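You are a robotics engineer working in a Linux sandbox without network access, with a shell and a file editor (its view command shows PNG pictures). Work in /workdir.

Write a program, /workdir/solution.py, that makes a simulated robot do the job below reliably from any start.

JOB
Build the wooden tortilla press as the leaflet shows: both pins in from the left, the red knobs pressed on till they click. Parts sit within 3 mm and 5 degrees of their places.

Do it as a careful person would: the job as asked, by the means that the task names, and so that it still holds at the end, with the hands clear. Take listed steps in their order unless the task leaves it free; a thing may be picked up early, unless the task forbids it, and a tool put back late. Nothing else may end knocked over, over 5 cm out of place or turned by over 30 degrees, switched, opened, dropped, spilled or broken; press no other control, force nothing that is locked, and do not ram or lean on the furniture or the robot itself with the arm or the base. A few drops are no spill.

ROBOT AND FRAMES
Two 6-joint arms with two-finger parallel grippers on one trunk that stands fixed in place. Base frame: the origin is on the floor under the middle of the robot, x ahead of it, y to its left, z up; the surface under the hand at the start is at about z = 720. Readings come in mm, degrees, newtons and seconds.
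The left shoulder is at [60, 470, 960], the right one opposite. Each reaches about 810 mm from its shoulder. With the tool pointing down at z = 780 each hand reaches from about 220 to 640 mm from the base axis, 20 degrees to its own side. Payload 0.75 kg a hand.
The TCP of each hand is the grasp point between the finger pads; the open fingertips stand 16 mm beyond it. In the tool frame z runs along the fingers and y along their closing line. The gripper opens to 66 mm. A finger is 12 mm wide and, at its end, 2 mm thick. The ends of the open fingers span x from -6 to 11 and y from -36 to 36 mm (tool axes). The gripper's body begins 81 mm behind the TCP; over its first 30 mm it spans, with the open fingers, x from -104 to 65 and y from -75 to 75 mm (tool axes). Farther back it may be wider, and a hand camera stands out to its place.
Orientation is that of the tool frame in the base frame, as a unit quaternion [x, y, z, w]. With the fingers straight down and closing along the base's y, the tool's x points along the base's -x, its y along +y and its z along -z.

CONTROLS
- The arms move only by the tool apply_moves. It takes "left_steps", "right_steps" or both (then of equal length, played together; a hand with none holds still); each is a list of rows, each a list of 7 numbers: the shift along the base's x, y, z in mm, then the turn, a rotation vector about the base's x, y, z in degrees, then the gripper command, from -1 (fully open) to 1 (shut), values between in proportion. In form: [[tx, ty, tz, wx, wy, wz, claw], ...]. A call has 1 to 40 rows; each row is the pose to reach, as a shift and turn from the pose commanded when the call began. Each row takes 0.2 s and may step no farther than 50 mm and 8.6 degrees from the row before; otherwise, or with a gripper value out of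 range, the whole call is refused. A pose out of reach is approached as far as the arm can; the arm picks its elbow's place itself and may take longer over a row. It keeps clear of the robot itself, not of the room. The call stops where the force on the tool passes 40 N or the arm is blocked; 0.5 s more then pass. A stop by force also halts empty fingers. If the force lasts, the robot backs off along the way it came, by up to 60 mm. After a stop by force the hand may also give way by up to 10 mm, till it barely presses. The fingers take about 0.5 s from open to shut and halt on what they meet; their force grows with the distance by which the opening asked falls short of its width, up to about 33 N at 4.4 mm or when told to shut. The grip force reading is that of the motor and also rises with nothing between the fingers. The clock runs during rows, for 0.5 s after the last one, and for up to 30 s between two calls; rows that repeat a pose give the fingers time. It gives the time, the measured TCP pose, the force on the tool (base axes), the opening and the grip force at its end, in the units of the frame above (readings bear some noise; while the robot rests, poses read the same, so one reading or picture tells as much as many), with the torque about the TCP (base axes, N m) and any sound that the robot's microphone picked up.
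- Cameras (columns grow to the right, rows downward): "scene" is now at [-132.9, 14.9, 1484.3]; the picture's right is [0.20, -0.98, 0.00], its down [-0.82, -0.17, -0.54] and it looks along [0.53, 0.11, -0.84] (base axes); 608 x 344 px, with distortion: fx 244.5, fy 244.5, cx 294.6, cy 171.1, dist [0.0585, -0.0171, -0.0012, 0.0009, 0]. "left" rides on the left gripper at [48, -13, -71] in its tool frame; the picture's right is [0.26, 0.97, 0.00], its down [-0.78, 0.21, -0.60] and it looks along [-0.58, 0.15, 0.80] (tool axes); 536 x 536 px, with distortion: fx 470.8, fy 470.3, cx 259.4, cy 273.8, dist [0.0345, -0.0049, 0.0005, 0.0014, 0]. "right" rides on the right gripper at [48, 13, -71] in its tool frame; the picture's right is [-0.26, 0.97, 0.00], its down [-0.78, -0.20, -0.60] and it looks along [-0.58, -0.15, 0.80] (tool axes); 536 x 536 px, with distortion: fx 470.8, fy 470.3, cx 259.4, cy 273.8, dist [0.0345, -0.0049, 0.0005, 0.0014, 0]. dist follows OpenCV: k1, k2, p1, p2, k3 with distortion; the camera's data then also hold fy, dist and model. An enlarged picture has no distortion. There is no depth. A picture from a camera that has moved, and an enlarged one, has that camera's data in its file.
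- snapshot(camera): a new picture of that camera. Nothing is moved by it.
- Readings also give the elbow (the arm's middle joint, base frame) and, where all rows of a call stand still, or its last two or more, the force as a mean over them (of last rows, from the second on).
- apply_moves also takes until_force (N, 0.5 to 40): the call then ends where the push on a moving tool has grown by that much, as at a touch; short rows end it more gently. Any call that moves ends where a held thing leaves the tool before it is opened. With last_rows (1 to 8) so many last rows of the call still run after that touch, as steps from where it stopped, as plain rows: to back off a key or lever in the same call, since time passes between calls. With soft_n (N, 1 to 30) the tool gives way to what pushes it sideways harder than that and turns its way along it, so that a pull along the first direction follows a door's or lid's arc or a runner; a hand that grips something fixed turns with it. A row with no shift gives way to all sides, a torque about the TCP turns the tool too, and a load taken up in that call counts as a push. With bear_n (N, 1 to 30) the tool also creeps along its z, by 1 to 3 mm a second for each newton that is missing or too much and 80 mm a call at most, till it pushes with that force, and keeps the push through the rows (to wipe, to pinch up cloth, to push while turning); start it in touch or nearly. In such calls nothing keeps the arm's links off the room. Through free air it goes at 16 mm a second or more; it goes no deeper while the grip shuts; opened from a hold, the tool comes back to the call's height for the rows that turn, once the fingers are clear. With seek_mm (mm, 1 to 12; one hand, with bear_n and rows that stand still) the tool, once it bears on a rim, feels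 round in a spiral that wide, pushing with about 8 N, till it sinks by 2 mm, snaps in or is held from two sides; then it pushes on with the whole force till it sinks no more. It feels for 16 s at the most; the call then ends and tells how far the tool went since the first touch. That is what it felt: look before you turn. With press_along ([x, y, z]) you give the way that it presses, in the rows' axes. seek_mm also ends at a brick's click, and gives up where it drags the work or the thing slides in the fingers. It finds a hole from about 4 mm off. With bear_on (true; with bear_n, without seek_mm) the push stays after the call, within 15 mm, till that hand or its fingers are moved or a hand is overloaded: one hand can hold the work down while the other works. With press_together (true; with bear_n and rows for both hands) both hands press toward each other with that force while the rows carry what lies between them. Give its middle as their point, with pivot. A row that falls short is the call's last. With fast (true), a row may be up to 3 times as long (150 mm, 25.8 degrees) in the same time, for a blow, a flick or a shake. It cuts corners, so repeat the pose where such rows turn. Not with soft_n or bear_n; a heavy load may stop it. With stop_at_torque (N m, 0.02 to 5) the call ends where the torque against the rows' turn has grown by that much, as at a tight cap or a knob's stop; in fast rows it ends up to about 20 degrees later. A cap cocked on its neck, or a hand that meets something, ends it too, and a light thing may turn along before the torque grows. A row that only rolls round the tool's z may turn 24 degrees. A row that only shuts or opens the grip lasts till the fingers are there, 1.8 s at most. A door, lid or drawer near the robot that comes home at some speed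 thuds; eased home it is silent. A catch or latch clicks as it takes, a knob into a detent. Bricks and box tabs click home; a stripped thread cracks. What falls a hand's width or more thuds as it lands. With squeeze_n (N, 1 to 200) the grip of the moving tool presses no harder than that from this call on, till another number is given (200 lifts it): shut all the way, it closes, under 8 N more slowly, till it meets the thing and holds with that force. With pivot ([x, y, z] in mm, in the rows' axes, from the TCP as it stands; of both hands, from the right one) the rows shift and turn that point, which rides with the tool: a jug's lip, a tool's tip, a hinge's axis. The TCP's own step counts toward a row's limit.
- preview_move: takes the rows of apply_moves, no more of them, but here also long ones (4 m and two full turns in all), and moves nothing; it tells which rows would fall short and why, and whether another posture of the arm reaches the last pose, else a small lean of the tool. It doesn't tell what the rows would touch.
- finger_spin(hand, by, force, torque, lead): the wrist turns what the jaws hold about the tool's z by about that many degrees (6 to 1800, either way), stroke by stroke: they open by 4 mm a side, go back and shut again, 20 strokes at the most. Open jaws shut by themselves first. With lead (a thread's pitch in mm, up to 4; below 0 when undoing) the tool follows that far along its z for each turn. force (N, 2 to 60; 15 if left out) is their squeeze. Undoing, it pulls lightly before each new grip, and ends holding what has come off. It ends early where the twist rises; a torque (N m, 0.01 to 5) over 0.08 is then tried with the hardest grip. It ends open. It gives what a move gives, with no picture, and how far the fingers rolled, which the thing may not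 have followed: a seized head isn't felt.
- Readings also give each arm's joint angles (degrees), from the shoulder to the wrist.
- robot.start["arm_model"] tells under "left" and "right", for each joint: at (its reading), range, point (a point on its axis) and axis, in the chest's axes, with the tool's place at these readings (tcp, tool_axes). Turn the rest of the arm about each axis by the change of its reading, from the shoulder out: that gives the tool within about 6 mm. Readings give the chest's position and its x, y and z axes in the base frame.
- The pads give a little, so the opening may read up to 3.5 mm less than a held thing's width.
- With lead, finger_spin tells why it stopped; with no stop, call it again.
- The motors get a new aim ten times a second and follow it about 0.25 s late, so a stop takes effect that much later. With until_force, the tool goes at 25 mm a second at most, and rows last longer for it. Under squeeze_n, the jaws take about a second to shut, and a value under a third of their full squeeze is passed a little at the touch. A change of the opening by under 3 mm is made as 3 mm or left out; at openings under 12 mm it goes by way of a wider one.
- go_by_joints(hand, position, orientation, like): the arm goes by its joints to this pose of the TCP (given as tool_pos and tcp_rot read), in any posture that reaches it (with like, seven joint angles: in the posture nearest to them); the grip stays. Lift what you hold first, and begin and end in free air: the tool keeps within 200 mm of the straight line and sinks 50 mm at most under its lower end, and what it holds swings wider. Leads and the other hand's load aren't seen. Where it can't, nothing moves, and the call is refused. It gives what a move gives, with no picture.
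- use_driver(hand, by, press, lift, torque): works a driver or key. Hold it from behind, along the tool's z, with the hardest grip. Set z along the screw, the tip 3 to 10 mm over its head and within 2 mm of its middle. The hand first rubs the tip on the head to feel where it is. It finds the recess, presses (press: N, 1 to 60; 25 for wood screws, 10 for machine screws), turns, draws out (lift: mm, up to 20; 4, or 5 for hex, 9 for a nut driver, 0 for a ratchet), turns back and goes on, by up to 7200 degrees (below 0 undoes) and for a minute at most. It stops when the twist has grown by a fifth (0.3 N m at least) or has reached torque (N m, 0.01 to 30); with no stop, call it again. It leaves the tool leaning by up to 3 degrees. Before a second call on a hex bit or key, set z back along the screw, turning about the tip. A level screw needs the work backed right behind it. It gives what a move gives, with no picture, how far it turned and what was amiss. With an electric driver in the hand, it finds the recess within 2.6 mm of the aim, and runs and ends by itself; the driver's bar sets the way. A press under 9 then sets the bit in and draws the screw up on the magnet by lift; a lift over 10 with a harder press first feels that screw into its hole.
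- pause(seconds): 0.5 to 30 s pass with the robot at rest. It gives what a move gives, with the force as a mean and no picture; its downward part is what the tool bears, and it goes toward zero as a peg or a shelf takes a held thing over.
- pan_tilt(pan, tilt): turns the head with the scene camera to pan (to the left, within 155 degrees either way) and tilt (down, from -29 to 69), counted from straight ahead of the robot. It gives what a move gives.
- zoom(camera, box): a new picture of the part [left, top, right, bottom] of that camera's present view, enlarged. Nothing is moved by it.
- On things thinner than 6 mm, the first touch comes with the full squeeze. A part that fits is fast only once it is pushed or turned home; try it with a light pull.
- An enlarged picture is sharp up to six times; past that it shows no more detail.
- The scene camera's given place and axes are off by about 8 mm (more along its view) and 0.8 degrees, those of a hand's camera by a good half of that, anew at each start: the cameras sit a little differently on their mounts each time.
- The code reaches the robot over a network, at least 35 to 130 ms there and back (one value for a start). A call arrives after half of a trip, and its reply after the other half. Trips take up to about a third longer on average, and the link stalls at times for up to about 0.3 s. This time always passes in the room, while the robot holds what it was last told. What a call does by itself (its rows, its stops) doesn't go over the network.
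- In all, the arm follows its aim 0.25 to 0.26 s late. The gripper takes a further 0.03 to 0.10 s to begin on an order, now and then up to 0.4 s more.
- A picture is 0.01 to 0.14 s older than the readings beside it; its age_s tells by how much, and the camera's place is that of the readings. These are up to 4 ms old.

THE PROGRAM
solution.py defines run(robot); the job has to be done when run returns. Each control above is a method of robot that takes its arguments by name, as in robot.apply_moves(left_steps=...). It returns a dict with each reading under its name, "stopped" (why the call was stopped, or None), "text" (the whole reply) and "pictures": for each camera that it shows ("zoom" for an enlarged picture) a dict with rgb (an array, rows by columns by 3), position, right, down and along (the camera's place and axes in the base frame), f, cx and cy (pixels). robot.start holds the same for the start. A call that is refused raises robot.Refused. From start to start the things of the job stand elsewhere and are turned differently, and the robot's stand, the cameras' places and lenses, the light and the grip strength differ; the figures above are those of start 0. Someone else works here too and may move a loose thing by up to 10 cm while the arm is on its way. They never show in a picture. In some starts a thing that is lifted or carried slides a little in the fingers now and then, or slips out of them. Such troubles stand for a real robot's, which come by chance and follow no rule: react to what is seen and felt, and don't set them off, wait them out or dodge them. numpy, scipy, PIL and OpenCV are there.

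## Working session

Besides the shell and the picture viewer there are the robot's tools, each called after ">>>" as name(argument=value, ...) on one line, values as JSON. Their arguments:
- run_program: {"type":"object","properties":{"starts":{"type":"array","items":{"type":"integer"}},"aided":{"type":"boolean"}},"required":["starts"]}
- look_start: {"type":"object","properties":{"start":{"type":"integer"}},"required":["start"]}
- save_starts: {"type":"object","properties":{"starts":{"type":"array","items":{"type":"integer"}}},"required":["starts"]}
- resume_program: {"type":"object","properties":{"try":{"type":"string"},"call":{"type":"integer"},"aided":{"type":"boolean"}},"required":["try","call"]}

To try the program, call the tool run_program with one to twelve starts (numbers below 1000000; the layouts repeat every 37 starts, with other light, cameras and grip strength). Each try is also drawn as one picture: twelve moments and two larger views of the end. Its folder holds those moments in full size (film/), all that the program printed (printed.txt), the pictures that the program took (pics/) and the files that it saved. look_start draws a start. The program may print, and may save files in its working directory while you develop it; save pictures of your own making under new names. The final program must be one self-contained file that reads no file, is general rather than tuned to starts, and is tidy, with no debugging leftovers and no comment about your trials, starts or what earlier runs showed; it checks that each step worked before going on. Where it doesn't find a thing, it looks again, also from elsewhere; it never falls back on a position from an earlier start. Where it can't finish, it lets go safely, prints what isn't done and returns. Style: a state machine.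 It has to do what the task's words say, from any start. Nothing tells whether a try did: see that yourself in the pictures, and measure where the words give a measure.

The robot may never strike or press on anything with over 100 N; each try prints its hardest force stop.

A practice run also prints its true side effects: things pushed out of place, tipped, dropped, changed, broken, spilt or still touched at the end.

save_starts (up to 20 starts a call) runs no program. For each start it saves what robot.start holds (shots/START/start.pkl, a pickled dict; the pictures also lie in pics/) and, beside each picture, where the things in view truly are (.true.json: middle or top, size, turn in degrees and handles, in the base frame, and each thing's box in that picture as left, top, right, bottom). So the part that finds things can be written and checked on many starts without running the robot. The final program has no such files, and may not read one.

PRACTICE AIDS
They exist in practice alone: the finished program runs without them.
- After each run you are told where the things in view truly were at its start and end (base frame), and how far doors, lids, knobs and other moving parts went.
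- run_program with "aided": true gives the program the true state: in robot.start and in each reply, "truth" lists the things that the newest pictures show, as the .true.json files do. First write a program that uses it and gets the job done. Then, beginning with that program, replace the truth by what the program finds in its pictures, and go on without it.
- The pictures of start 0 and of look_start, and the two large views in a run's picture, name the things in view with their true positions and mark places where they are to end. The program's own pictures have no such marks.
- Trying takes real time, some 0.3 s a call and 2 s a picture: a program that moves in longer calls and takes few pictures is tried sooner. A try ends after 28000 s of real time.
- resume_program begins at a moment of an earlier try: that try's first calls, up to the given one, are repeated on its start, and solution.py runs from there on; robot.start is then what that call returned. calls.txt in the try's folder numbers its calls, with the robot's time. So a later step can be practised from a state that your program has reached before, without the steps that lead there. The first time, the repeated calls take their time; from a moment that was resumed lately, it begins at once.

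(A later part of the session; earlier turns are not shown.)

View /workdir/m.png

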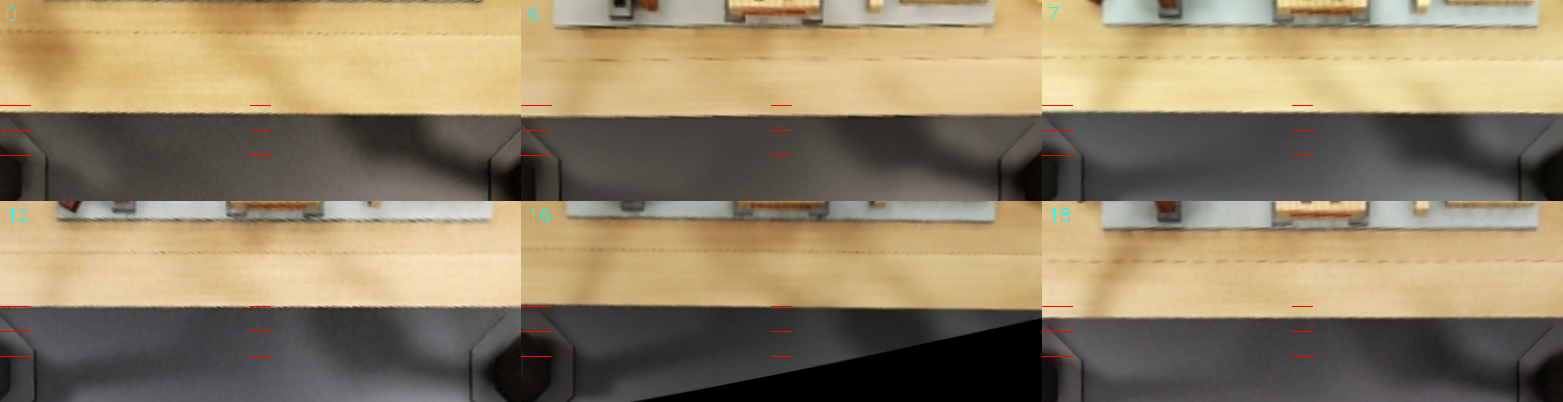

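```bash
cd /workdir; ls; ls src dev runs; wc -l src/*.py; cat src/a_geometry.py src/b_shapes.py
```

```text
R.pkl
R2.pkl
R3.pkl
__pycache__
dev
m.png
m0.png
m1.png
m2.png
m3.png
mont.py
pics
runs
shots
solution.py
src
start0
t1.py
t2.py
t3.py
tab.py
dev:
a1.py
a2.py
ba.py
build.sh
e1.py
e2.py
e3.py
e4.py
ed.py
f1.py
f2.pkl
f2.py
f3.pkl
f3.py
fnd.py
kin.py
meas.py
mv.py
off.py
plot.py
relook.py
s12.py
s13.py
shape.py
sol.py
x1.py
x2.py

runs:
002_start1
003_start1
004_start1
005_start1
006_start12
007_start2
008_start1
009_start1
010_start1
011_start1
012_start1

src:
a_geometry.py
b_shapes.py
c_vision.py
d_search.py
e_robot.py
f_bench.py
z_dev.py
  145 src/a_geometry.py
  238 src/b_shapes.py
  344 src/c_vision.py
   79 src/d_search.py
  390 src/e_robot.py
  111 src/f_bench.py
   64 src/z_dev.py
 1371 total
"""Builds the wooden tortilla press.

Every part has an edge model that is fitted to the pictures of the head and hand cameras. One Kalman filter
holds the poses of the parts together with the errors of the arms and cameras, so each picture also calibrates
the robot. The far end of the base is beyond a square grasp, so the base is drawn out of its brackets for the
work and slid home afterwards. The job itself is the state machine in the class Job.

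Lengths are in mm, angles in degrees, and poses are 4 x 4 matrices.
"""
import itertools

import cv2
import numpy as np
from scipy.spatial.transform import Rotation

# ------------------------------------------------------------------------------------------------ poses

X, Y, Z = AXES = np.eye(3)
DEGREE = np.pi / 180


def pose(at=(0, 0, 0), turn=(0, 0, 0)):
    """The pose with this origin and this rotation vector."""
    T = np.eye(4)
    T[:3, :3] = cv2.Rodrigues(np.asarray(turn, float) * DEGREE)[0]
    T[:3, 3] = at
    return T


def turned(*turns):
    """The rotation made of these rotation vectors, each in the axes that the ones before it leave."""
    T = np.eye(4)
    for turn in turns:
        T = T @ pose(turn=turn)
    return T


def inv(T):
    back = np.eye(4)
    back[:3, :3] = T[:3, :3].T
    back[:3, 3] = -T[:3, 3] @ T[:3, :3]
    return back


def carry(T, points):
    return np.asarray(points, float) @ T[:3, :3].T + T[:3, 3]


def shifted(T, by):
    moved = T.copy()
    moved[:3, 3] += by
    return moved


def turn_of(T):
    return Rotation.from_matrix(T[:3, :3]).as_rotvec() / DEGREE


def length(v):
    return np.sqrt(np.sum(np.square(v), axis=-1))


def unit(v):
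    return v / (length(v)[..., None] + 1e-12)


def apart(A, B):
    """Distance and angle between two poses."""
    return length(A[:3, 3] - B[:3, 3]), length(turn_of(inv(A) @ B))


def blend(A, B, share):
    T = A @ pose(turn=share * turn_of(inv(A) @ B))
    T[:3, 3] += share * (B[:3, 3] - A[:3, 3])
    return T


def twist_map(T):
    """Maps a small shift and turn in the axes of T to a twist (mm, rad) about the world's origin."""
    R = T[:3, :3]
    return np.block([[R, np.cross(T[:3, 3], R.T).T * DEGREE], [np.zeros((3, 3)), R * DEGREE]])


# ------------------------------------------------------------------------------------------------ arm kinematics

SIDES = {"left": 1, "right": -1}
UPPER_ARM, ELBOW_SET, FOREARM, HAND = 305.9, 78.77, 300.0, 199.7
JOINT_LOW = np.array([-175, -104, 2, -175, -105, -175])
JOINT_HIGH = np.array([175, 70, 178, 175, 126, 175])
FLANGE = pose(turn=90 * Y)


def shoulder(side):
    return np.array([60.0, 470.0 * side, 960.0])


def links(side, q):
    """The frames of the six joints, the joints' axes and the tool's pose."""
    steps = ((shoulder(side), -side * Z, q[0]), (0 * X, Y, q[1] - ELBOW_SET), (UPPER_ARM * X, Y, q[2] + ELBOW_SET - 90),
             (FOREARM * X, -side * X, q[3]), (0 * X, Y, q[4]), (0 * X, -side * X, q[5]))
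    T, frames, axes = np.eye(4), [], []
    for at, axis, angle in steps:
        T = T @ pose(at, axis * angle)
        frames.append(T)
        axes.append(T[:3, :3] @ axis)
    return np.array(frames), np.array(axes), T @ pose(HAND * X) @ FLANGE


def forward(side, q):
    return links(side, q)[2]


def jacobian(side, q, point):
    """The shift (mm) of a point that rides on the tool, and the tool's turn, for each degree of each joint."""
    frames, axes, _ = links(side, q)
    return np.vstack([np.cross(axes, point - frames[:, :3, 3]).T * DEGREE, axes.T])


def wrist_reach(side, T):
    return length(T[:3, 3] - HAND * T[:3, 2] - shoulder(side))


def inverse(side, T, like=None):
    """Joint angles for a tool pose, with the wrist bent down or as in `like`; None if it is out of reach."""
    wrist = T[:3, 3] - HAND * T[:3, 2] - shoulder(side)
    span = length(wrist)
    if not 100 < span < UPPER_ARM + FOREARM - 0.01:
        return None
    heading = np.arctan2(wrist[1], wrist[0]) / DEGREE
    rise = (np.arcsin(wrist[2] / span) + np.arccos((UPPER_ARM**2 + span**2 - FOREARM**2) / (2 * UPPER_ARM * span))) / DEGREE
    bend = 180 - np.arccos((UPPER_ARM**2 + FOREARM**2 - span**2) / (2 * UPPER_ARM * FOREARM)) / DEGREE
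    M = turned(heading * Z, (bend - rise) * Y)[:3, :3].T @ T[:3, :3] @ FLANGE[:3, :3].T
    roll, pitch, spin = np.array([np.arctan2(M[1, 0], -M[2, 0]), np.arccos(np.clip(M[0, 0], -1, 1)),
                                  np.arctan2(M[0, 1], M[0, 2])]) / DEGREE
    q = np.array([-side * heading, ELBOW_SET - rise, 90 - ELBOW_SET + bend, -side * roll, pitch, -side * spin])
    if like is None:
        return q
    postures = [q, q * [1, 1, 1, 1, -1, 1] + [0, 0, 0, 180, 0, 180]]
    return min((like + (p - like + 180) % 360 - 180 for p in postures), key=lambda p: np.abs(p - like).sum())


def pointing(heading, lean, roll=0):
    """The tool's rotation with the fingers leaning from straight down toward a heading."""
    return turned(heading * Z, (180 - lean) * Y, roll * Z)


# ------------------------------------------------------------------------------------------------ shapes

class Shape:
    """Samples along a thing's edges, and the convex solids that it is made of.

    A sample has a point, a tangent, the normals of the two faces that meet there and a rounding radius. Samples
    without normals lie on a cylinder's axis and stand for its outline. Drawn lines are samples marked as ridges.
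    """

    def __init__(self, step=2.0):
        self.step, self.rows, self.solids, self.corners = step, [], [], []

    def line(self, a, b, face1=0 * X, face2=0 * X, radius=0.0):
        a, b = np.array(a, float), np.array(b, float)
        count = max(2, int(round(length(b - a) / self.step)))
        for share in (np.arange(count) + 0.5) / count:
            self.rows.append([*(a + share * (b - a)), *unit(b - a), *face1, *face2, radius, 0])
        return self

    def solid(self, corners, normals, radius=0.0):
        corners, normals = np.array(corners, float), unit(np.array(normals, float))
        centre = corners.mean(axis=0)
        self.corners += list(corners)
        self.solids.append((normals, (corners @ normals.T).max(axis=0), centre, length(corners - centre).max(), radius))
        return self

    def bulk(self, low, high, radius=0.0):
        """A box that hides and obstructs, but whose edges are not looked for."""
        return self.solid(list(itertools.product(*zip(low, high))), [*AXES, *-AXES], radius)

    def box(self, low, high, radius=0.0, without=()):
        """A box; `without` names faces, as their normals, whose edges are left out."""
        bounds = {-1: np.array(low, float) + radius, 1: np.array(high, float) - radius}
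        for a, u, v in itertools.product(range(3), (-1, 1), (-1, 1)):
            b, c = (a + 1) % 3, (a + 2) % 3
            if not any(u * face[b] > 0 or v * face[c] > 0 for face in without):
                ends = np.zeros((2, 3))
                ends[:, a], ends[:, b], ends[:, c] = (low[a] + 1, high[a] - 1), bounds[u][b], bounds[v][c]
                self.line(*ends, u * AXES[b], v * AXES[c], radius)
        return self.bulk(low, high, radius)

    def rectangle(self, centre, half1, half2, normal):
        corners = [np.add(centre, u * half1 + v * half2) for u, v in ((-1, -1), (1, -1), (1, 1), (-1, 1))]
        for a, b in zip(corners, corners[1:] + corners[:1]):
            self.line(a, b, normal, normal)
        return self

    def ring(self, centre, normal, radius, rim=False, ridge=False):
        across = np.roll(np.abs(normal), 1)
        count = int(2 * np.pi * radius / (self.step if rim or ridge else 1.0))
        for angle in (np.arange(count) + 0.5) * 2 * np.pi / count:
            out = across * np.cos(angle) + np.cross(normal, across) * np.sin(angle)
            self.rows.append([*np.add(centre, radius * out), *np.cross(normal, out), *normal, *(out if rim else normal), 0, ridge])
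        return self

    def cylinder(self, a, b, radius, rims=(True, True)):
        a, b = np.array(a, float), np.array(b, float)
        axis = unit(b - a).round()
        self.line(a, b, radius=radius).line(b, a, radius=radius)
        for end, normal, wanted in zip((a, b), (-axis, axis), rims):
            if wanted:
                self.ring(end, normal, radius, rim=True)
        across, angles = np.roll(np.abs(axis), 1), np.arange(12) * np.pi / 6
        around = np.outer(np.cos(angles), across) + np.outer(np.sin(angles), np.cross(axis, across))
        return self.solid([*(a + radius * around), *(b + radius * around)], [*around, axis, -axis], 0.1 * radius)

    def wedge(self, tip, root):
        """The solid between two quadrangles, with its edges at the tip and along the sides."""
        tip, root = np.array(tip, float), np.array(root, float)
        corners = np.vstack([tip, root])
        faces = unit(np.cross(np.roll(tip, -1, axis=0) - tip, root - tip))
        faces *= np.sign(np.sum(faces * (tip - corners.mean(axis=0)), axis=1))[:, None]
        for i in range(4):
            self.line(tip[i], root[i], faces[i - 1], faces[i]).line(tip[i], tip[(i + 1) % 4], faces[i], Z)
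        return self.solid(corners, [*faces, Z, -Z])

    def finish(self):
        rows = np.array(self.rows, float).reshape(-1, 14)
        self.points, self.tangents, self.face1, self.face2 = np.split(rows[:, :12], 4, axis=1)
        self.radii, self.ridges = rows[:, 12], rows[:, 13] > 0
        self.outward = self.face1 + self.face2
        self.skin = np.vstack([(self.points + unit(self.outward) * self.radii[:, None])[::2], self.corners])
        self.middle = (self.skin.min(axis=0) + self.skin.max(axis=0)) / 2
        self.size = length(self.skin - self.middle).max()
        return self

    def contour(self, eye):
        """Where the edges appear from a viewpoint, and which of them face it."""
        sight = unit(eye - self.points)
        facing1, facing2 = np.sum(sight * self.face1, axis=1), np.sum(sight * self.face2, axis=1)
        offset = unit(np.cross(self.tangents, sight))
        offset *= np.where(np.sum(offset * self.outward, axis=1) < 0, -1, 1)[:, None]
        inner = (facing1 > 0) & (facing2 > 0)
        offset[inner] = unit(self.outward[inner])
        return self.points + offset * self.radii[:, None], ~self.outward.any(axis=1) | (np.maximum(facing1, facing2) > 0.1)

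    def hides(self, eye, points, margin=0.0):
        """Which points are hidden from the viewpoint by the solids, grown by a margin."""
        hidden, rays = np.zeros(len(points), bool), eye - points
        for normals, bounds, centre, size, radius in self.solids:
            share = np.clip(np.sum((centre - points) * rays, axis=1) / np.sum(rays * rays, axis=1), 0, 1)
            near = np.flatnonzero(length(points + share[:, None] * rays - centre) < size + margin)
            if len(near):
                rate = rays[near] @ normals.T
                rate[np.abs(rate) < 1e-9] = 1e-9
                cross = (bounds + margin - 0.1 - 0.45 * radius - points[near] @ normals.T) / rate
                hidden[near] |= np.where(rate > 0, cross, 1).min(axis=1).clip(max=1) > np.where(rate < 0, cross, 0).max(axis=1).clip(min=0)
        return hidden

    def cast(self, origins, rays):
        """How far along each ray the first solid begins."""
        origins, rays = np.broadcast_arrays(origins, rays)
        depth = np.full(len(rays), np.inf)
        for normals, bounds, centre, size, _ in self.solids:
            near = np.flatnonzero(length(np.cross(rays, centre - origins)) < size)
            rate = rays[near] @ normals.T
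            rate[np.abs(rate) < 1e-9] = 1e-9
            cross = (bounds - origins[near] @ normals.T) / rate
            enter, leave = np.where(rate < 0, cross, -np.inf).max(axis=1), np.where(rate > 0, cross, np.inf).min(axis=1)
            hit = (enter < leave) & (enter > 0)
            depth[near[hit]] = np.minimum(depth[near[hit]], enter[hit])
        return depth

    def gap(self, points):
        """About how far the nearest of the points is from the solids; below zero if it is inside."""
        if not len(points):
            return np.inf
        return min((points @ normals.T - bounds).max(axis=1).min() for normals, bounds, *_ in self.solids)


# The board's origin lies on its top under the middle of the base, and the base's in the middle of its own top.
TABLE_Z, BOARD_THICKNESS, BASE_THICKNESS, BRACKET_HEIGHT, TENON = 720.0, 9.0, 28.0, 8.0, 14.0
FAR_MORTISE, NEAR_MORTISE = np.array([100.0, 31.5, 0.0]), np.array([-100.0, 27.5, 0.0])
BLOCK_HOLE, POST_HOLE, LID_HOLE, LEVER_HOLE = 28.2 * Z, 64.9 * Z, np.array([84.2, 0, 28.2]), -101.0 * X
PIN_LENGTH, PIN_HEAD, KNOB_LENGTH = 98.0, 14.0, 19.0
FINGERTIP, WIDE_OPEN = np.array([2.8, 0.0, 16.0]), 66.0
STOCK = {"lid": [(0.7, -330.3, 0)], "lever": [(1, -195, 12)], "knob": [(40, -125.5, 14), (-40, -125.5, 14)],
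         "bar": [], "post": [(-100, 295, 14), (-34, 295, 14)], "block": [(34, 295, 14), (100, 295, 14)],
         "pin": [(40, 226, 16), (-40, 226, 16)]}


def board_shape():
    shape = Shape(5.0).box((-135, -430, -BOARD_THICKNESS), (135, 430, 0), without=[-Z])
    shape.box((-125, 273, 0), (125, 317, 12), without=[-Z])
    shape.bulk((-330, -700, -60), (330, 700, -BOARD_THICKNESS))
    shape.step = 3.0
    for sx, sy in itertools.product((-1, 1), (-1, 1)):
        for x, y in ((121, 56), (91, 86)):
            low, high = np.sort([[sx * x, sy * y, 0], [sx * 131, sy * 96, BRACKET_HEIGHT]], axis=0)
            shape.box(low, high, without=[-Z])
    for x, y, z in STOCK["pin"]:
        for dx, dy in itertools.product((-8.5, 8.5), (-16, -76)):
            shape.bulk((x + dx - 3, y + dy - 3, 0), (x + dx + 3, y + dy + 3, z))
    for x, y, z in STOCK["knob"]:
        for low, high in (((-14, -21), (-9.5, 2)), ((9.5, -21), (14, 2)), ((-10, -23), (10, -20))):
            shape.bulk((x + low[0], y + low[1], 0), (x + high[0], y + high[1], 8))
    return shape


def base_shape():
    shape = Shape(3.0).box((-120, -85, -BASE_THICKNESS), (120, 85, 0), without=[-Z])
    shape.rectangle((-120.2, 0, -13.6), 60 * Y, 2.9 * Z, -X)
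    shape.ring(0.3 * Z, Z, 62, ridge=True).ring(0.3 * Z, Z, 36, ridge=True)
    shape.step = 1.5
    for side in (-1, 1):
        shape.rectangle(FAR_MORTISE * (1, side, 1), 11.5 * X, 6.5 * Y, Z)
        shape.rectangle(NEAR_MORTISE * (1, side, 1), 7.5 * X, 10.5 * Y, Z)
    return shape


def upright_shape(half, height, hole, tenon):
    """A hinge block or lever post, with the origin in the middle of its shoulder."""
    shape = Shape().box((-16, -half, 0), (16, half, height), 1.2)
    shape.box((-tenon[0], -tenon[1], 1.5 - TENON), (*tenon, 0), without=[Z, -Z])
    shape.rectangle(-TENON * Z, (tenon[0] - 1.5) * X, (tenon[1] - 1.5) * Y, -Z)
    return shape.ring(hole + half * Y, Y, 5.7).ring(hole - half * Y, -Y, 5.7)


def lid_shape():
    shape = Shape(3.0).box((-97.5, -85, 0), (66.6, 85, 17.6), 1.7).box((-89.4, -20, 17.6), (97.7, 20, 37.8), 1.7)
    for x in (-60, 10):
        shape.cylinder((x, 0, 37.8), (x, 0, 47), 3.75, (True, False))
    return shape.ring(LID_HOLE + 20 * Y, Y, 5.5).ring(LID_HOLE - 20 * Y, -Y, 5.5)


def lever_shape():
    shape = Shape(3.0).box((-115, -12, -12), (49.3, 12, 12), 1.9).box((49.3, -12, -12), (115, 12, 12), 5.0, without=[-X])
    return shape.ring(LEVER_HOLE + 12 * Y, Y, 6).ring(LEVER_HOLE - 12 * Y, -Y, 6)


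def bar_shape():
    shape = Shape().box((-52, -16, -7), (52, 16, 7), 1.2)
    for x, side in itertools.product((-35, 35), (-1, 1)):
        shape.ring((x, 0, 7 * side), side * Z, 4.55)
    return shape


def pin_shape():
    """The origin is under the head, and the tip points along -y."""
    shape = Shape(1.5).cylinder(0 * Y, PIN_HEAD * Y, 11).cylinder(-86 * Y, 0 * Y, 5, (False, False))
    return shape.cylinder(-95 * Y, -88 * Y, 3, (False, False)).bulk((-1.5, -PIN_LENGTH, -1.5), (1.5, -95, 1.5))


def knob_shape():
    """The origin is in the mouth of the hole, which faces +y."""
    shape = Shape(1.5).cylinder(-16 * Y, 0 * Y, 11).ring(-KNOB_LENGTH * Y, -Y, 8, rim=True).ring(0 * Y, Y, 4.1)
    return shape.bulk((-5.5, -KNOB_LENGTH, -5.5), (5.5, -16, 5.5))


def finger_section(back):
    """The corners of the finger on the tool's +y side, this far back from its tip, with the jaws shut."""
    low, high, inner, outer = -2.1 - 0.348 * back, 7.7 + 0.215 * back, 0.09 * back, 2.2 + 0.4 * back
    return [(x, y, FINGERTIP[2] - back) for x, y in ((low, inner), (high, inner), (high, outer), (low, outer))]


def knuckle_shape():
    shape = Shape(8.0).wedge(finger_section(50), [(-34, 6, -62), (30, 6, -62), (30, 33, -62), (-34, 33, -62)])
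    return shape.box((-34, 6, -81), (30, 33, -62))


def palm_shape(side):
    """The gripper's rail, its motor and wrist, the hand camera and the block opposite it."""
    shape = Shape(12.0).box((-30, -75, -111), (30, 75, -81)).box((-35, -30, -225), (35, 30, -111))
    shape.box((47, -13 * side - 12, -105), (72, -13 * side + 12, -73)).box((-104, -25, -160), (-35, 25, -105))
    return shape


SHAPES = {name: shape.finish() for name, shape in {
    "board": board_shape(), "base": base_shape(), "block": upright_shape(11, 44.2, BLOCK_HOLE, (11, 6)),
    "post": upright_shape(15, 80.2, POST_HOLE, (7, 10)), "lid": lid_shape(), "lever": lever_shape(), "bar": bar_shape(),
    "pin": pin_shape(), "knob": knob_shape(),
    "finger": Shape().wedge(finger_section(0), finger_section(50)), "knuckle": knuckle_shape(),
    "left": palm_shape(1), "right": palm_shape(-1), "forearm": Shape(15.0).box((-FOREARM, -35, -35), (0, 35, 35)),
    "shirt": Shape(15.0).box((-110, -650, -9), (110, -450, 70)),
    "leaflet": Shape(12.0).wedge([(265, -190, 260), (275, -190, 260), (275, 190, 260), (265, 190, 260)],
                                 [(170, -190, -9), (370, -190, -9), (370, 190, -9), (170, 190, -9)])}.items()}
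```

```bash
cd /workdir; cat src/c_vision.py
```

```text
# ------------------------------------------------------------------------------------------------ pictures

def picture_pose(picture):
    T = np.eye(4)
    T[:3, :3] = Rotation.from_matrix(np.array([picture[key] for key in ("right", "down", "along")], float).T).as_matrix()
    T[:3, 3] = picture["position"]
    return T


def band(value, low, high, soft):
    return np.clip(np.minimum(value - low, high - value) / soft + 0.5, 0, 1)


class View:
    """An undistorted picture; `pose` is the best estimate of where its camera stood."""

    def __init__(self, picture, camera):
        self.camera, self.pose = camera, picture_pose(picture)
        self.rgb = np.asarray(picture["rgb"], np.uint8)
        self.focus, self.centre = picture["f"], np.array([picture["cx"], picture["cy"]])
        self.size = np.array(self.rgb.shape[1::-1])
        self.tone = cv2.GaussianBlur(np.sqrt(self.rgb.astype(np.float32) / 255 + 0.02), (0, 0), 0.7)
        self.maps = {}

    def project(self, points):
        local = carry(inv(self.pose), points)
        return local[..., :2] / np.maximum(local[..., 2:], 1.0) * self.focus + self.centre

    def inside(self, pixels, border=4):
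        return np.all((pixels > border) & (pixels < self.size - 1 - border), axis=-1)

    def normals(self, points, tangents):
        along = self.project(points + 0.1 * tangents) - self.project(points)
        return unit(along[:, ::-1] * (-1, 1))

    def scale(self, point):
        """Pixels to the mm at a point."""
        return self.focus / max(carry(inv(self.pose), point)[2], 20.0)

    def slopes(self, points, normals):
        """How far the points' pixels move along their normals for each part of a twist of the points."""
        local = carry(inv(self.pose), points)
        push = np.c_[normals, -np.sum(normals * local[:, :2], axis=1) / local[:, 2]] * (self.focus / local[:, 2:])
        push = push @ self.pose[:3, :3].T
        return np.hstack([push, np.cross(points, push)])

    def edges(self, pixels, normals, ridges, reach):
        """How far along each normal the best edge or drawn line lies, and how much it is to be trusted."""
        steps = np.arange(-np.ceil(reach) - 2, np.ceil(reach) + 2.01, 0.5)
        profile = 0
        for aside in (-1.5, 0, 1.5):
            at = pixels[:, None] + steps[:, None] * normals[:, None] + aside * (normals[:, ::-1] * (1, -1))[:, None]
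            profile = profile + cv2.remap(self.tone, at.astype(np.float32), None, cv2.INTER_LINEAR, borderMode=cv2.BORDER_REPLICATE) / 3
        strength = length(profile[:, 4:-2] - profile[:, 2:-4])
        strength[ridges] = (profile[ridges, 6:] + profile[ridges, :-6] - 2 * profile[ridges, 3:-3]).mean(axis=2).clip(min=0)
        steps = steps[4:-4]
        before, here, after = strength[:, :-2], strength[:, 1:-1], strength[:, 2:]
        merit = np.sqrt(here) * (here >= before) * (here >= after) * np.exp(-0.5 * (steps / reach) ** 2)
        rows, best = np.arange(len(pixels)), merit.argmax(axis=1)
        before, here, after = before[rows, best], here[rows, best], after[rows, best]
        offsets = steps[best] + np.clip(0.25 * (before - after) / np.minimum(before - 2 * here + after, -1e-9), -0.5, 0.5)
        return offsets, (merit[rows, best] > 0) * here**4 / (here**4 + 0.014**4)

    def outlines(self, pixels, normals, shrink):
        """Between 0 and 1: whether an edge of the right direction passes within a few pixels of the shrunk picture."""
        level = int(np.clip(np.round(-2 * np.log2(shrink)), 0, 5))
        shrink = 2 ** (-level / 2)
        if level not in self.maps:
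            tone = cv2.GaussianBlur(cv2.resize(self.tone, None, fx=shrink, fy=shrink, interpolation=cv2.INTER_AREA), (0, 0), 1.0)
            gx, gy = cv2.Sobel(tone, -1, 1, 0) / 8, cv2.Sobel(tone, -1, 0, 1) / 8
            xx, xy, yy = (gx * gx).sum(axis=2), (gx * gy).sum(axis=2), (gy * gy).sum(axis=2)
            self.maps[level] = np.array([
                cv2.GaussianBlur(((xx * np.cos(a) ** 2 + xy * np.sin(2 * a) + yy * np.sin(a) ** 2) / (xx + yy + 1e-4)) ** 4, (0, 0), 1.0)
                for a in np.arange(12) * np.pi / 12], np.float32)
        table = self.maps[level]
        turn = np.rint(np.arctan2(normals[..., 1], normals[..., 0]) * 12 / np.pi).astype(int) % 12
        column, row = np.moveaxis(((pixels + 0.5) * shrink).astype(int), -1, 0)
        return table[turn, row.clip(0, table.shape[1] - 1), column.clip(0, table.shape[2] - 1)]

    def colours(self, pixels, colour):
        """Between 0 and 1: whether the pixels have the named colour."""
        if colour not in self.maps:
            hue, saturation, value = cv2.split(cv2.cvtColor(cv2.GaussianBlur(self.rgb.astype(np.float32) / 255, (0, 0), 1.0), cv2.COLOR_RGB2HSV))
            hue = (hue + 180) % 360 - 180
            self.maps[colour] = {
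                "brown": lambda: band(hue, 9, 30, 6) * band(saturation, 0.36, 2, 0.1) * band(value, 0.12, 2, 0.06),
                "maroon": lambda: band(hue, -25, 13, 6) * band(saturation, 0.33, 2, 0.1) * band(value, 0.06, 0.8, 0.06),
                "red": lambda: band(hue, -20, 12, 6) * band(saturation, 0.5, 2, 0.1) * band(value, 0.25, 2, 0.1),
                "pale": lambda: band(hue, 27, 65, 6) * band(saturation, 0.12, 2, 0.06),
                "green": lambda: band(hue, 85, 160, 10) * band(saturation, 0.3, 2, 0.1),
                "black": lambda: band(value, -1, 0.3, 0.1)}[colour]()
        column, row = np.moveaxis((pixels + 0.5).astype(int), -1, 0)
        return self.maps[colour][row.clip(0, self.size[1] - 1), column.clip(0, self.size[0] - 1)]

    def align(self, points, normals, doubt):
        """The small rigid motion, within the covariance `doubt` about their middle, that lays the samples best on edges."""
        middle, every = points.mean(axis=0), max(1, len(points) // 220)
        points, normals = points[::every], normals[::every]
        slopes = self.slopes(points, normals) @ twist_map(pose(middle))
        metric, prior, random = slopes.T @ slopes / len(points), np.linalg.inv(doubt), np.random.default_rng(0)
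        count = int(np.clip(40 * np.sqrt(np.linalg.det(np.eye(6) + doubt @ metric / 4)), 200, 12000))
        guesses = np.vstack([np.zeros(6), random.multivariate_normal(np.zeros(6), 1.7 * doubt, count)])
        for shrink, scatter in ((0.35 if count > 3000 else 0.5, 3.5), (0.5, 2.0), (0.7, 1.2), (1.0, 0.7), (1.0, 0.7)):
            merit = -0.002 * np.sum(guesses @ prior * guesses, axis=1)
            for part in np.array_split(np.arange(len(guesses)), len(guesses) // 1000 + 1):
                pixels = self.project(points + guesses[part, None, :3] + np.cross(guesses[part, None, 3:] * DEGREE, points - middle))
                merit[part] += np.mean(self.inside(pixels, 0) * (self.outlines(pixels, normals, shrink) - 0.15), axis=1)
            best = guesses[np.argsort(-merit)[:max(6, len(guesses) // 60)]]
            near = np.linalg.inv(prior + metric / scatter**2 * 3)
            guesses = np.vstack([best, best.repeat(40, axis=0) + random.multivariate_normal(np.zeros(6), (near + near.T) / 2, 40 * len(best))])
        return pose(middle + best[0, :3], best[0, 3:]) @ pose(-middle)


# ------------------------------------------------------------------------------------------------ what is believed

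def spread(shift, turn):
    """Standard deviations of a pose, each of the two parts given as one number or three."""
    return np.r_[np.broadcast_to(shift, 3), np.broadcast_to(turn, 3)].astype(float)


class Body:
    """A frame that rides on a parent frame, with a shape or without. Its six errors are in its own axes."""

    errors = 6

    def __init__(self, kind=None, parent=None, local=np.eye(4)):
        self.kind, self.parent, self.local, self.slot = kind, parent, local, None
        self.known = True

    @property
    def pose(self):
        return self.local if self.parent is None else self.parent.pose @ self.local

    @property
    def at(self):
        return self.pose[:3, 3]

    def motion(self, size):
        """The twist that each of the filter's errors gives this frame."""
        G = np.zeros((6, size)) if self.parent is None else self.parent.motion(size)
        if self.slot is not None:
            G[:, self.slot] = twist_map(self.pose)
        return G

    def nudge(self, by):
        self.local = self.local @ pose(by[:3], by[3:])

    @property
    def middle(self):
        return carry(self.pose, SHAPES[self.kind].middle)

    @property
    def root(self):
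        return self if self.parent is None else self.parent.root

    def rides_on(self, other):
        return self is other or (self.parent is not None and self.parent.rides_on(other))


class Linkage(Body):
    """The tool's pose by an arm's joints, whose errors are the joints' offsets, their sag and the shoulder's place."""

    errors = 12
    SPREAD = np.array([1.5, 1.5, 1.5, 1.8, 1.8, 1.8, 0.8, 0.8, 0.8, 2, 2, 2])

    def __init__(self, side):
        super().__init__()
        self.side, self.local, self.q, self.cached = side, np.zeros(12), np.zeros(6), (None, None)

    def solve(self, q):
        """The true tool pose at these readings, and its twist for each error."""
        frames, axes, tool = links(self.side, q)
        loads = np.cross(tool[:3, 3] - frames[:, :3, 3], -Z)
        bends = np.zeros((6, 9))
        bends[:, :6] = np.eye(6)
        bends[[1, 2, 4], [6, 7, 8]] = np.sum(loads * axes, axis=1)[[1, 2, 4]] / (500, 300, 150)
        frames, axes, tool = links(self.side, q + bends @ self.local[:9])
        twists = np.vstack([np.cross(frames[:, :3, 3], axes).T, axes.T]) * DEGREE
        return shifted(tool, self.local[9:]), np.hstack([twists @ bends, np.eye(6, 3)])

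    def solved(self):
        key = self.q.tobytes() + self.local.tobytes()
        if key != self.cached[0]:
            self.cached = (key, self.solve(self.q))
        return self.cached[1]

    @property
    def pose(self):
        return self.solved()[0]

    def motion(self, size):
        G = np.zeros((6, size))
        G[:, self.slot] = self.solved()[1]
        return G

    def nudge(self, by):
        self.local = self.local + by


class Belief:
    """A Kalman filter over the errors of all bodies, updated with the edges found in pictures."""

    def __init__(self):
        self.bodies, self.cov = [], np.zeros((0, 0))

    def add(self, body, deviations=None):
        self.bodies.append(body)
        if deviations is not None:
            body.slot = slice(len(self.cov), len(self.cov) + body.errors)
            self.cov = np.pad(self.cov, (0, body.errors))
            self.loosen(body, deviations)
        return body

    def loosen(self, body, deviations, frame=None):
        """Adds to the doubt about a body, in its own axes or in those of a frame."""
        root = np.diag(deviations) if frame is None else np.linalg.solve(twist_map(body.pose), twist_map(frame) * deviations)
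        self.cov[body.slot, body.slot] += root @ root.T

    def fade(self, body, share, deviations):
        """Keeps only a share of what is known about an error that wanders about zero."""
        body.local = blend(np.eye(4), body.local, share)
        self.cov[body.slot] *= share
        self.cov[:, body.slot] *= share
        self.loosen(body, deviations * np.sqrt(1 - share**2))

    def put(self, body, parent, T, deviations, frame=None):
        """Starts afresh with a body, at the pose T and riding on the parent."""
        body.parent, body.local, body.known = parent, inv(parent.pose) @ T, True
        self.cov[body.slot], self.cov[:, body.slot] = 0, 0
        self.loosen(body, deviations, frame)

    def save(self):
        return [(body.parent, body.local, body.known) for body in self.bodies], self.cov.copy()

    def restore(self, saved):
        for body, state in zip(self.bodies, saved[0]):
            body.parent, body.local, body.known = state
        self.cov = saved[1].copy()

    def doubt(self, body, other, point):
        """Covariance of the shift (mm) of a point of a body, and of its turn (degrees), against another body."""
        G = np.linalg.solve(twist_map(pose(point)), body.motion(len(self.cov)) - other.motion(len(self.cov)))
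        return G @ self.cov @ G.T

    def solids(self, without=()):
        return [body for body in self.bodies if body.kind and body.known and body not in without]

    def hidden(self, view, points):
        """Which points other bodies hide in a view. The robot's parts are modelled roughly and get a margin."""
        hidden = np.zeros(len(points), bool)
        for body in self.solids():
            back = inv(body.pose)
            margin = {"finger": 1.0, "knuckle": 1.5, "left": 3.0, "right": 3.0, "forearm": 5.0}.get(body.kind, 0.0)
            eye = carry(back, view.pose[:3, 3])
            if not margin or SHAPES[body.kind].gap(eye[None]) > margin:
                hidden |= SHAPES[body.kind].hides(eye, carry(back, points), margin)
        return hidden

    def visible(self, view, bodies):
        """For each body the indices of the edge samples that the view should show."""
        facing = {}
        for body in bodies:
            if body.kind == "finger" and body.parent is not view.camera.parent:
                continue
            points, chosen = SHAPES[body.kind].contour(carry(inv(body.pose), view.pose[:3, 3]))
            points = carry(body.pose, points)
            chosen = np.flatnonzero(chosen & view.inside(view.project(points)) & (carry(inv(view.pose), points)[:, 2] > 30))
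            facing[body] = (chosen, points[chosen])
        if not facing:
            return {}
        hidden = self.hidden(view, np.vstack([points for _, points in facing.values()]))
        hidden = dict(zip(facing, np.split(hidden, np.cumsum([len(chosen) for chosen, _ in facing.values()])[:-1])))
        shown = {body: chosen if body.kind == "finger" else chosen[~hidden[body]] for body, (chosen, _) in facing.items()}
        return {body: chosen for body, chosen in shown.items() if len(chosen) >= 6}

    @staticmethod
    def samples(view, body, chosen):
        shape, T = SHAPES[body.kind], body.pose
        points = carry(T, shape.contour(carry(inv(T), view.pose[:3, 3]))[0][chosen])
        return points, view.project(points), view.normals(points, shape.tangents[chosen] @ T[:3, :3].T)

    def rough_alignment(self, view, shown):
        """A coarse match of the whole picture; what rides in a hand or is much in doubt is matched by itself."""
        groups, motions = {}, {}
        for body in shown:
            leader = body
            while leader.parent is not None and (leader.slot is None or np.diag(self.cov)[leader.slot].max() < 2):
                leader = leader.parent
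            if body.kind != "finger":
                groups.setdefault(leader, []).append(body)
        for group in groups.values():
            points, _, normals = map(np.vstack, zip(*(self.samples(view, body, shown[body]) for body in group)))
            doubt = self.doubt(max(group, key=lambda body: len(shown[body])), view.camera, points.mean(axis=0))
            motions.update(dict.fromkeys(group, view.align(points, normals, doubt + np.diag(spread(0.6, 0.2) ** 2))))
        return motions

    def evidence(self, view, body, chosen, reach, motion=None):
        """The information that a view holds on a body's twist against the camera, and the share of edges found."""
        points, pixels, normals = self.samples(view, body, chosen)
        shape, middle = SHAPES[body.kind], points.mean(axis=0)
        start = pixels if motion is None else view.project(carry(motion, points))
        offsets, trust = view.edges(start, normals, shape.ridges[chosen], reach)
        scale = view.scale(middle)
        noise = np.hypot(0.6, 0.15 * scale)
        weights = trust / (1 + (offsets / max(reach / 3, noise)) ** 2) ** 2 * min(1.0, shape.step * scale / 4) / noise**2
        slopes = view.slopes(points, normals)
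        information = slopes.T @ (slopes * weights[:, None])
        pull = slopes.T @ (weights * (offsets + np.sum((start - pixels) * normals, axis=1)))
        # However many samples there are, the model and the lens allow only so much precision.
        floor = twist_map(pose(middle)) * spread(0.12, 0.12 / DEGREE / max(length(points - middle).mean(), 5))
        temper = np.linalg.inv(np.eye(6) + information @ floor @ floor.T)
        return temper @ information, temper @ pull, np.mean(trust * (np.abs(offsets) < 1.2 * noise + 0.4))

    def fit(self, views, bodies, rough=True):
        """Fits all errors to the views. Gives, for each view and body, the count of samples and the share found."""
        size = len(self.cov)
        prior, moved = np.linalg.inv(self.cov), np.zeros(size)
        motions, shown, found = {view: {} for view in views}, {}, {}
        for turn, reach in enumerate((4, 5, 4, 3, 2.5, 2, 2)):
            information, pull, found = prior.copy(), -prior @ moved, {}
            for view in views:
                view.pose = view.camera.pose
                if turn in (0, 1, 4):
                    shown[view] = self.visible(view, bodies)
                if turn == 0 and rough:
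                    motions[view] = self.rough_alignment(view, shown[view])
                for body, chosen in shown[view].items():
                    local, drive, share = self.evidence(view, body, chosen, reach, motions[view].get(body) if turn == 0 else None)
                    G = body.motion(size) - view.camera.motion(size)
                    information += G.T @ local @ G
                    pull += G.T @ drive
                    found[view, body] = (len(chosen), share)
            step = np.linalg.solve(information, pull)
            moved += step
            for body in self.bodies:
                if body.slot is not None:
                    body.nudge(step[body.slot])
        cov = np.linalg.inv(information)
        self.cov = (cov + cov.T) / 2
        for view in views:
            view.pose = view.camera.pose
        return found
```

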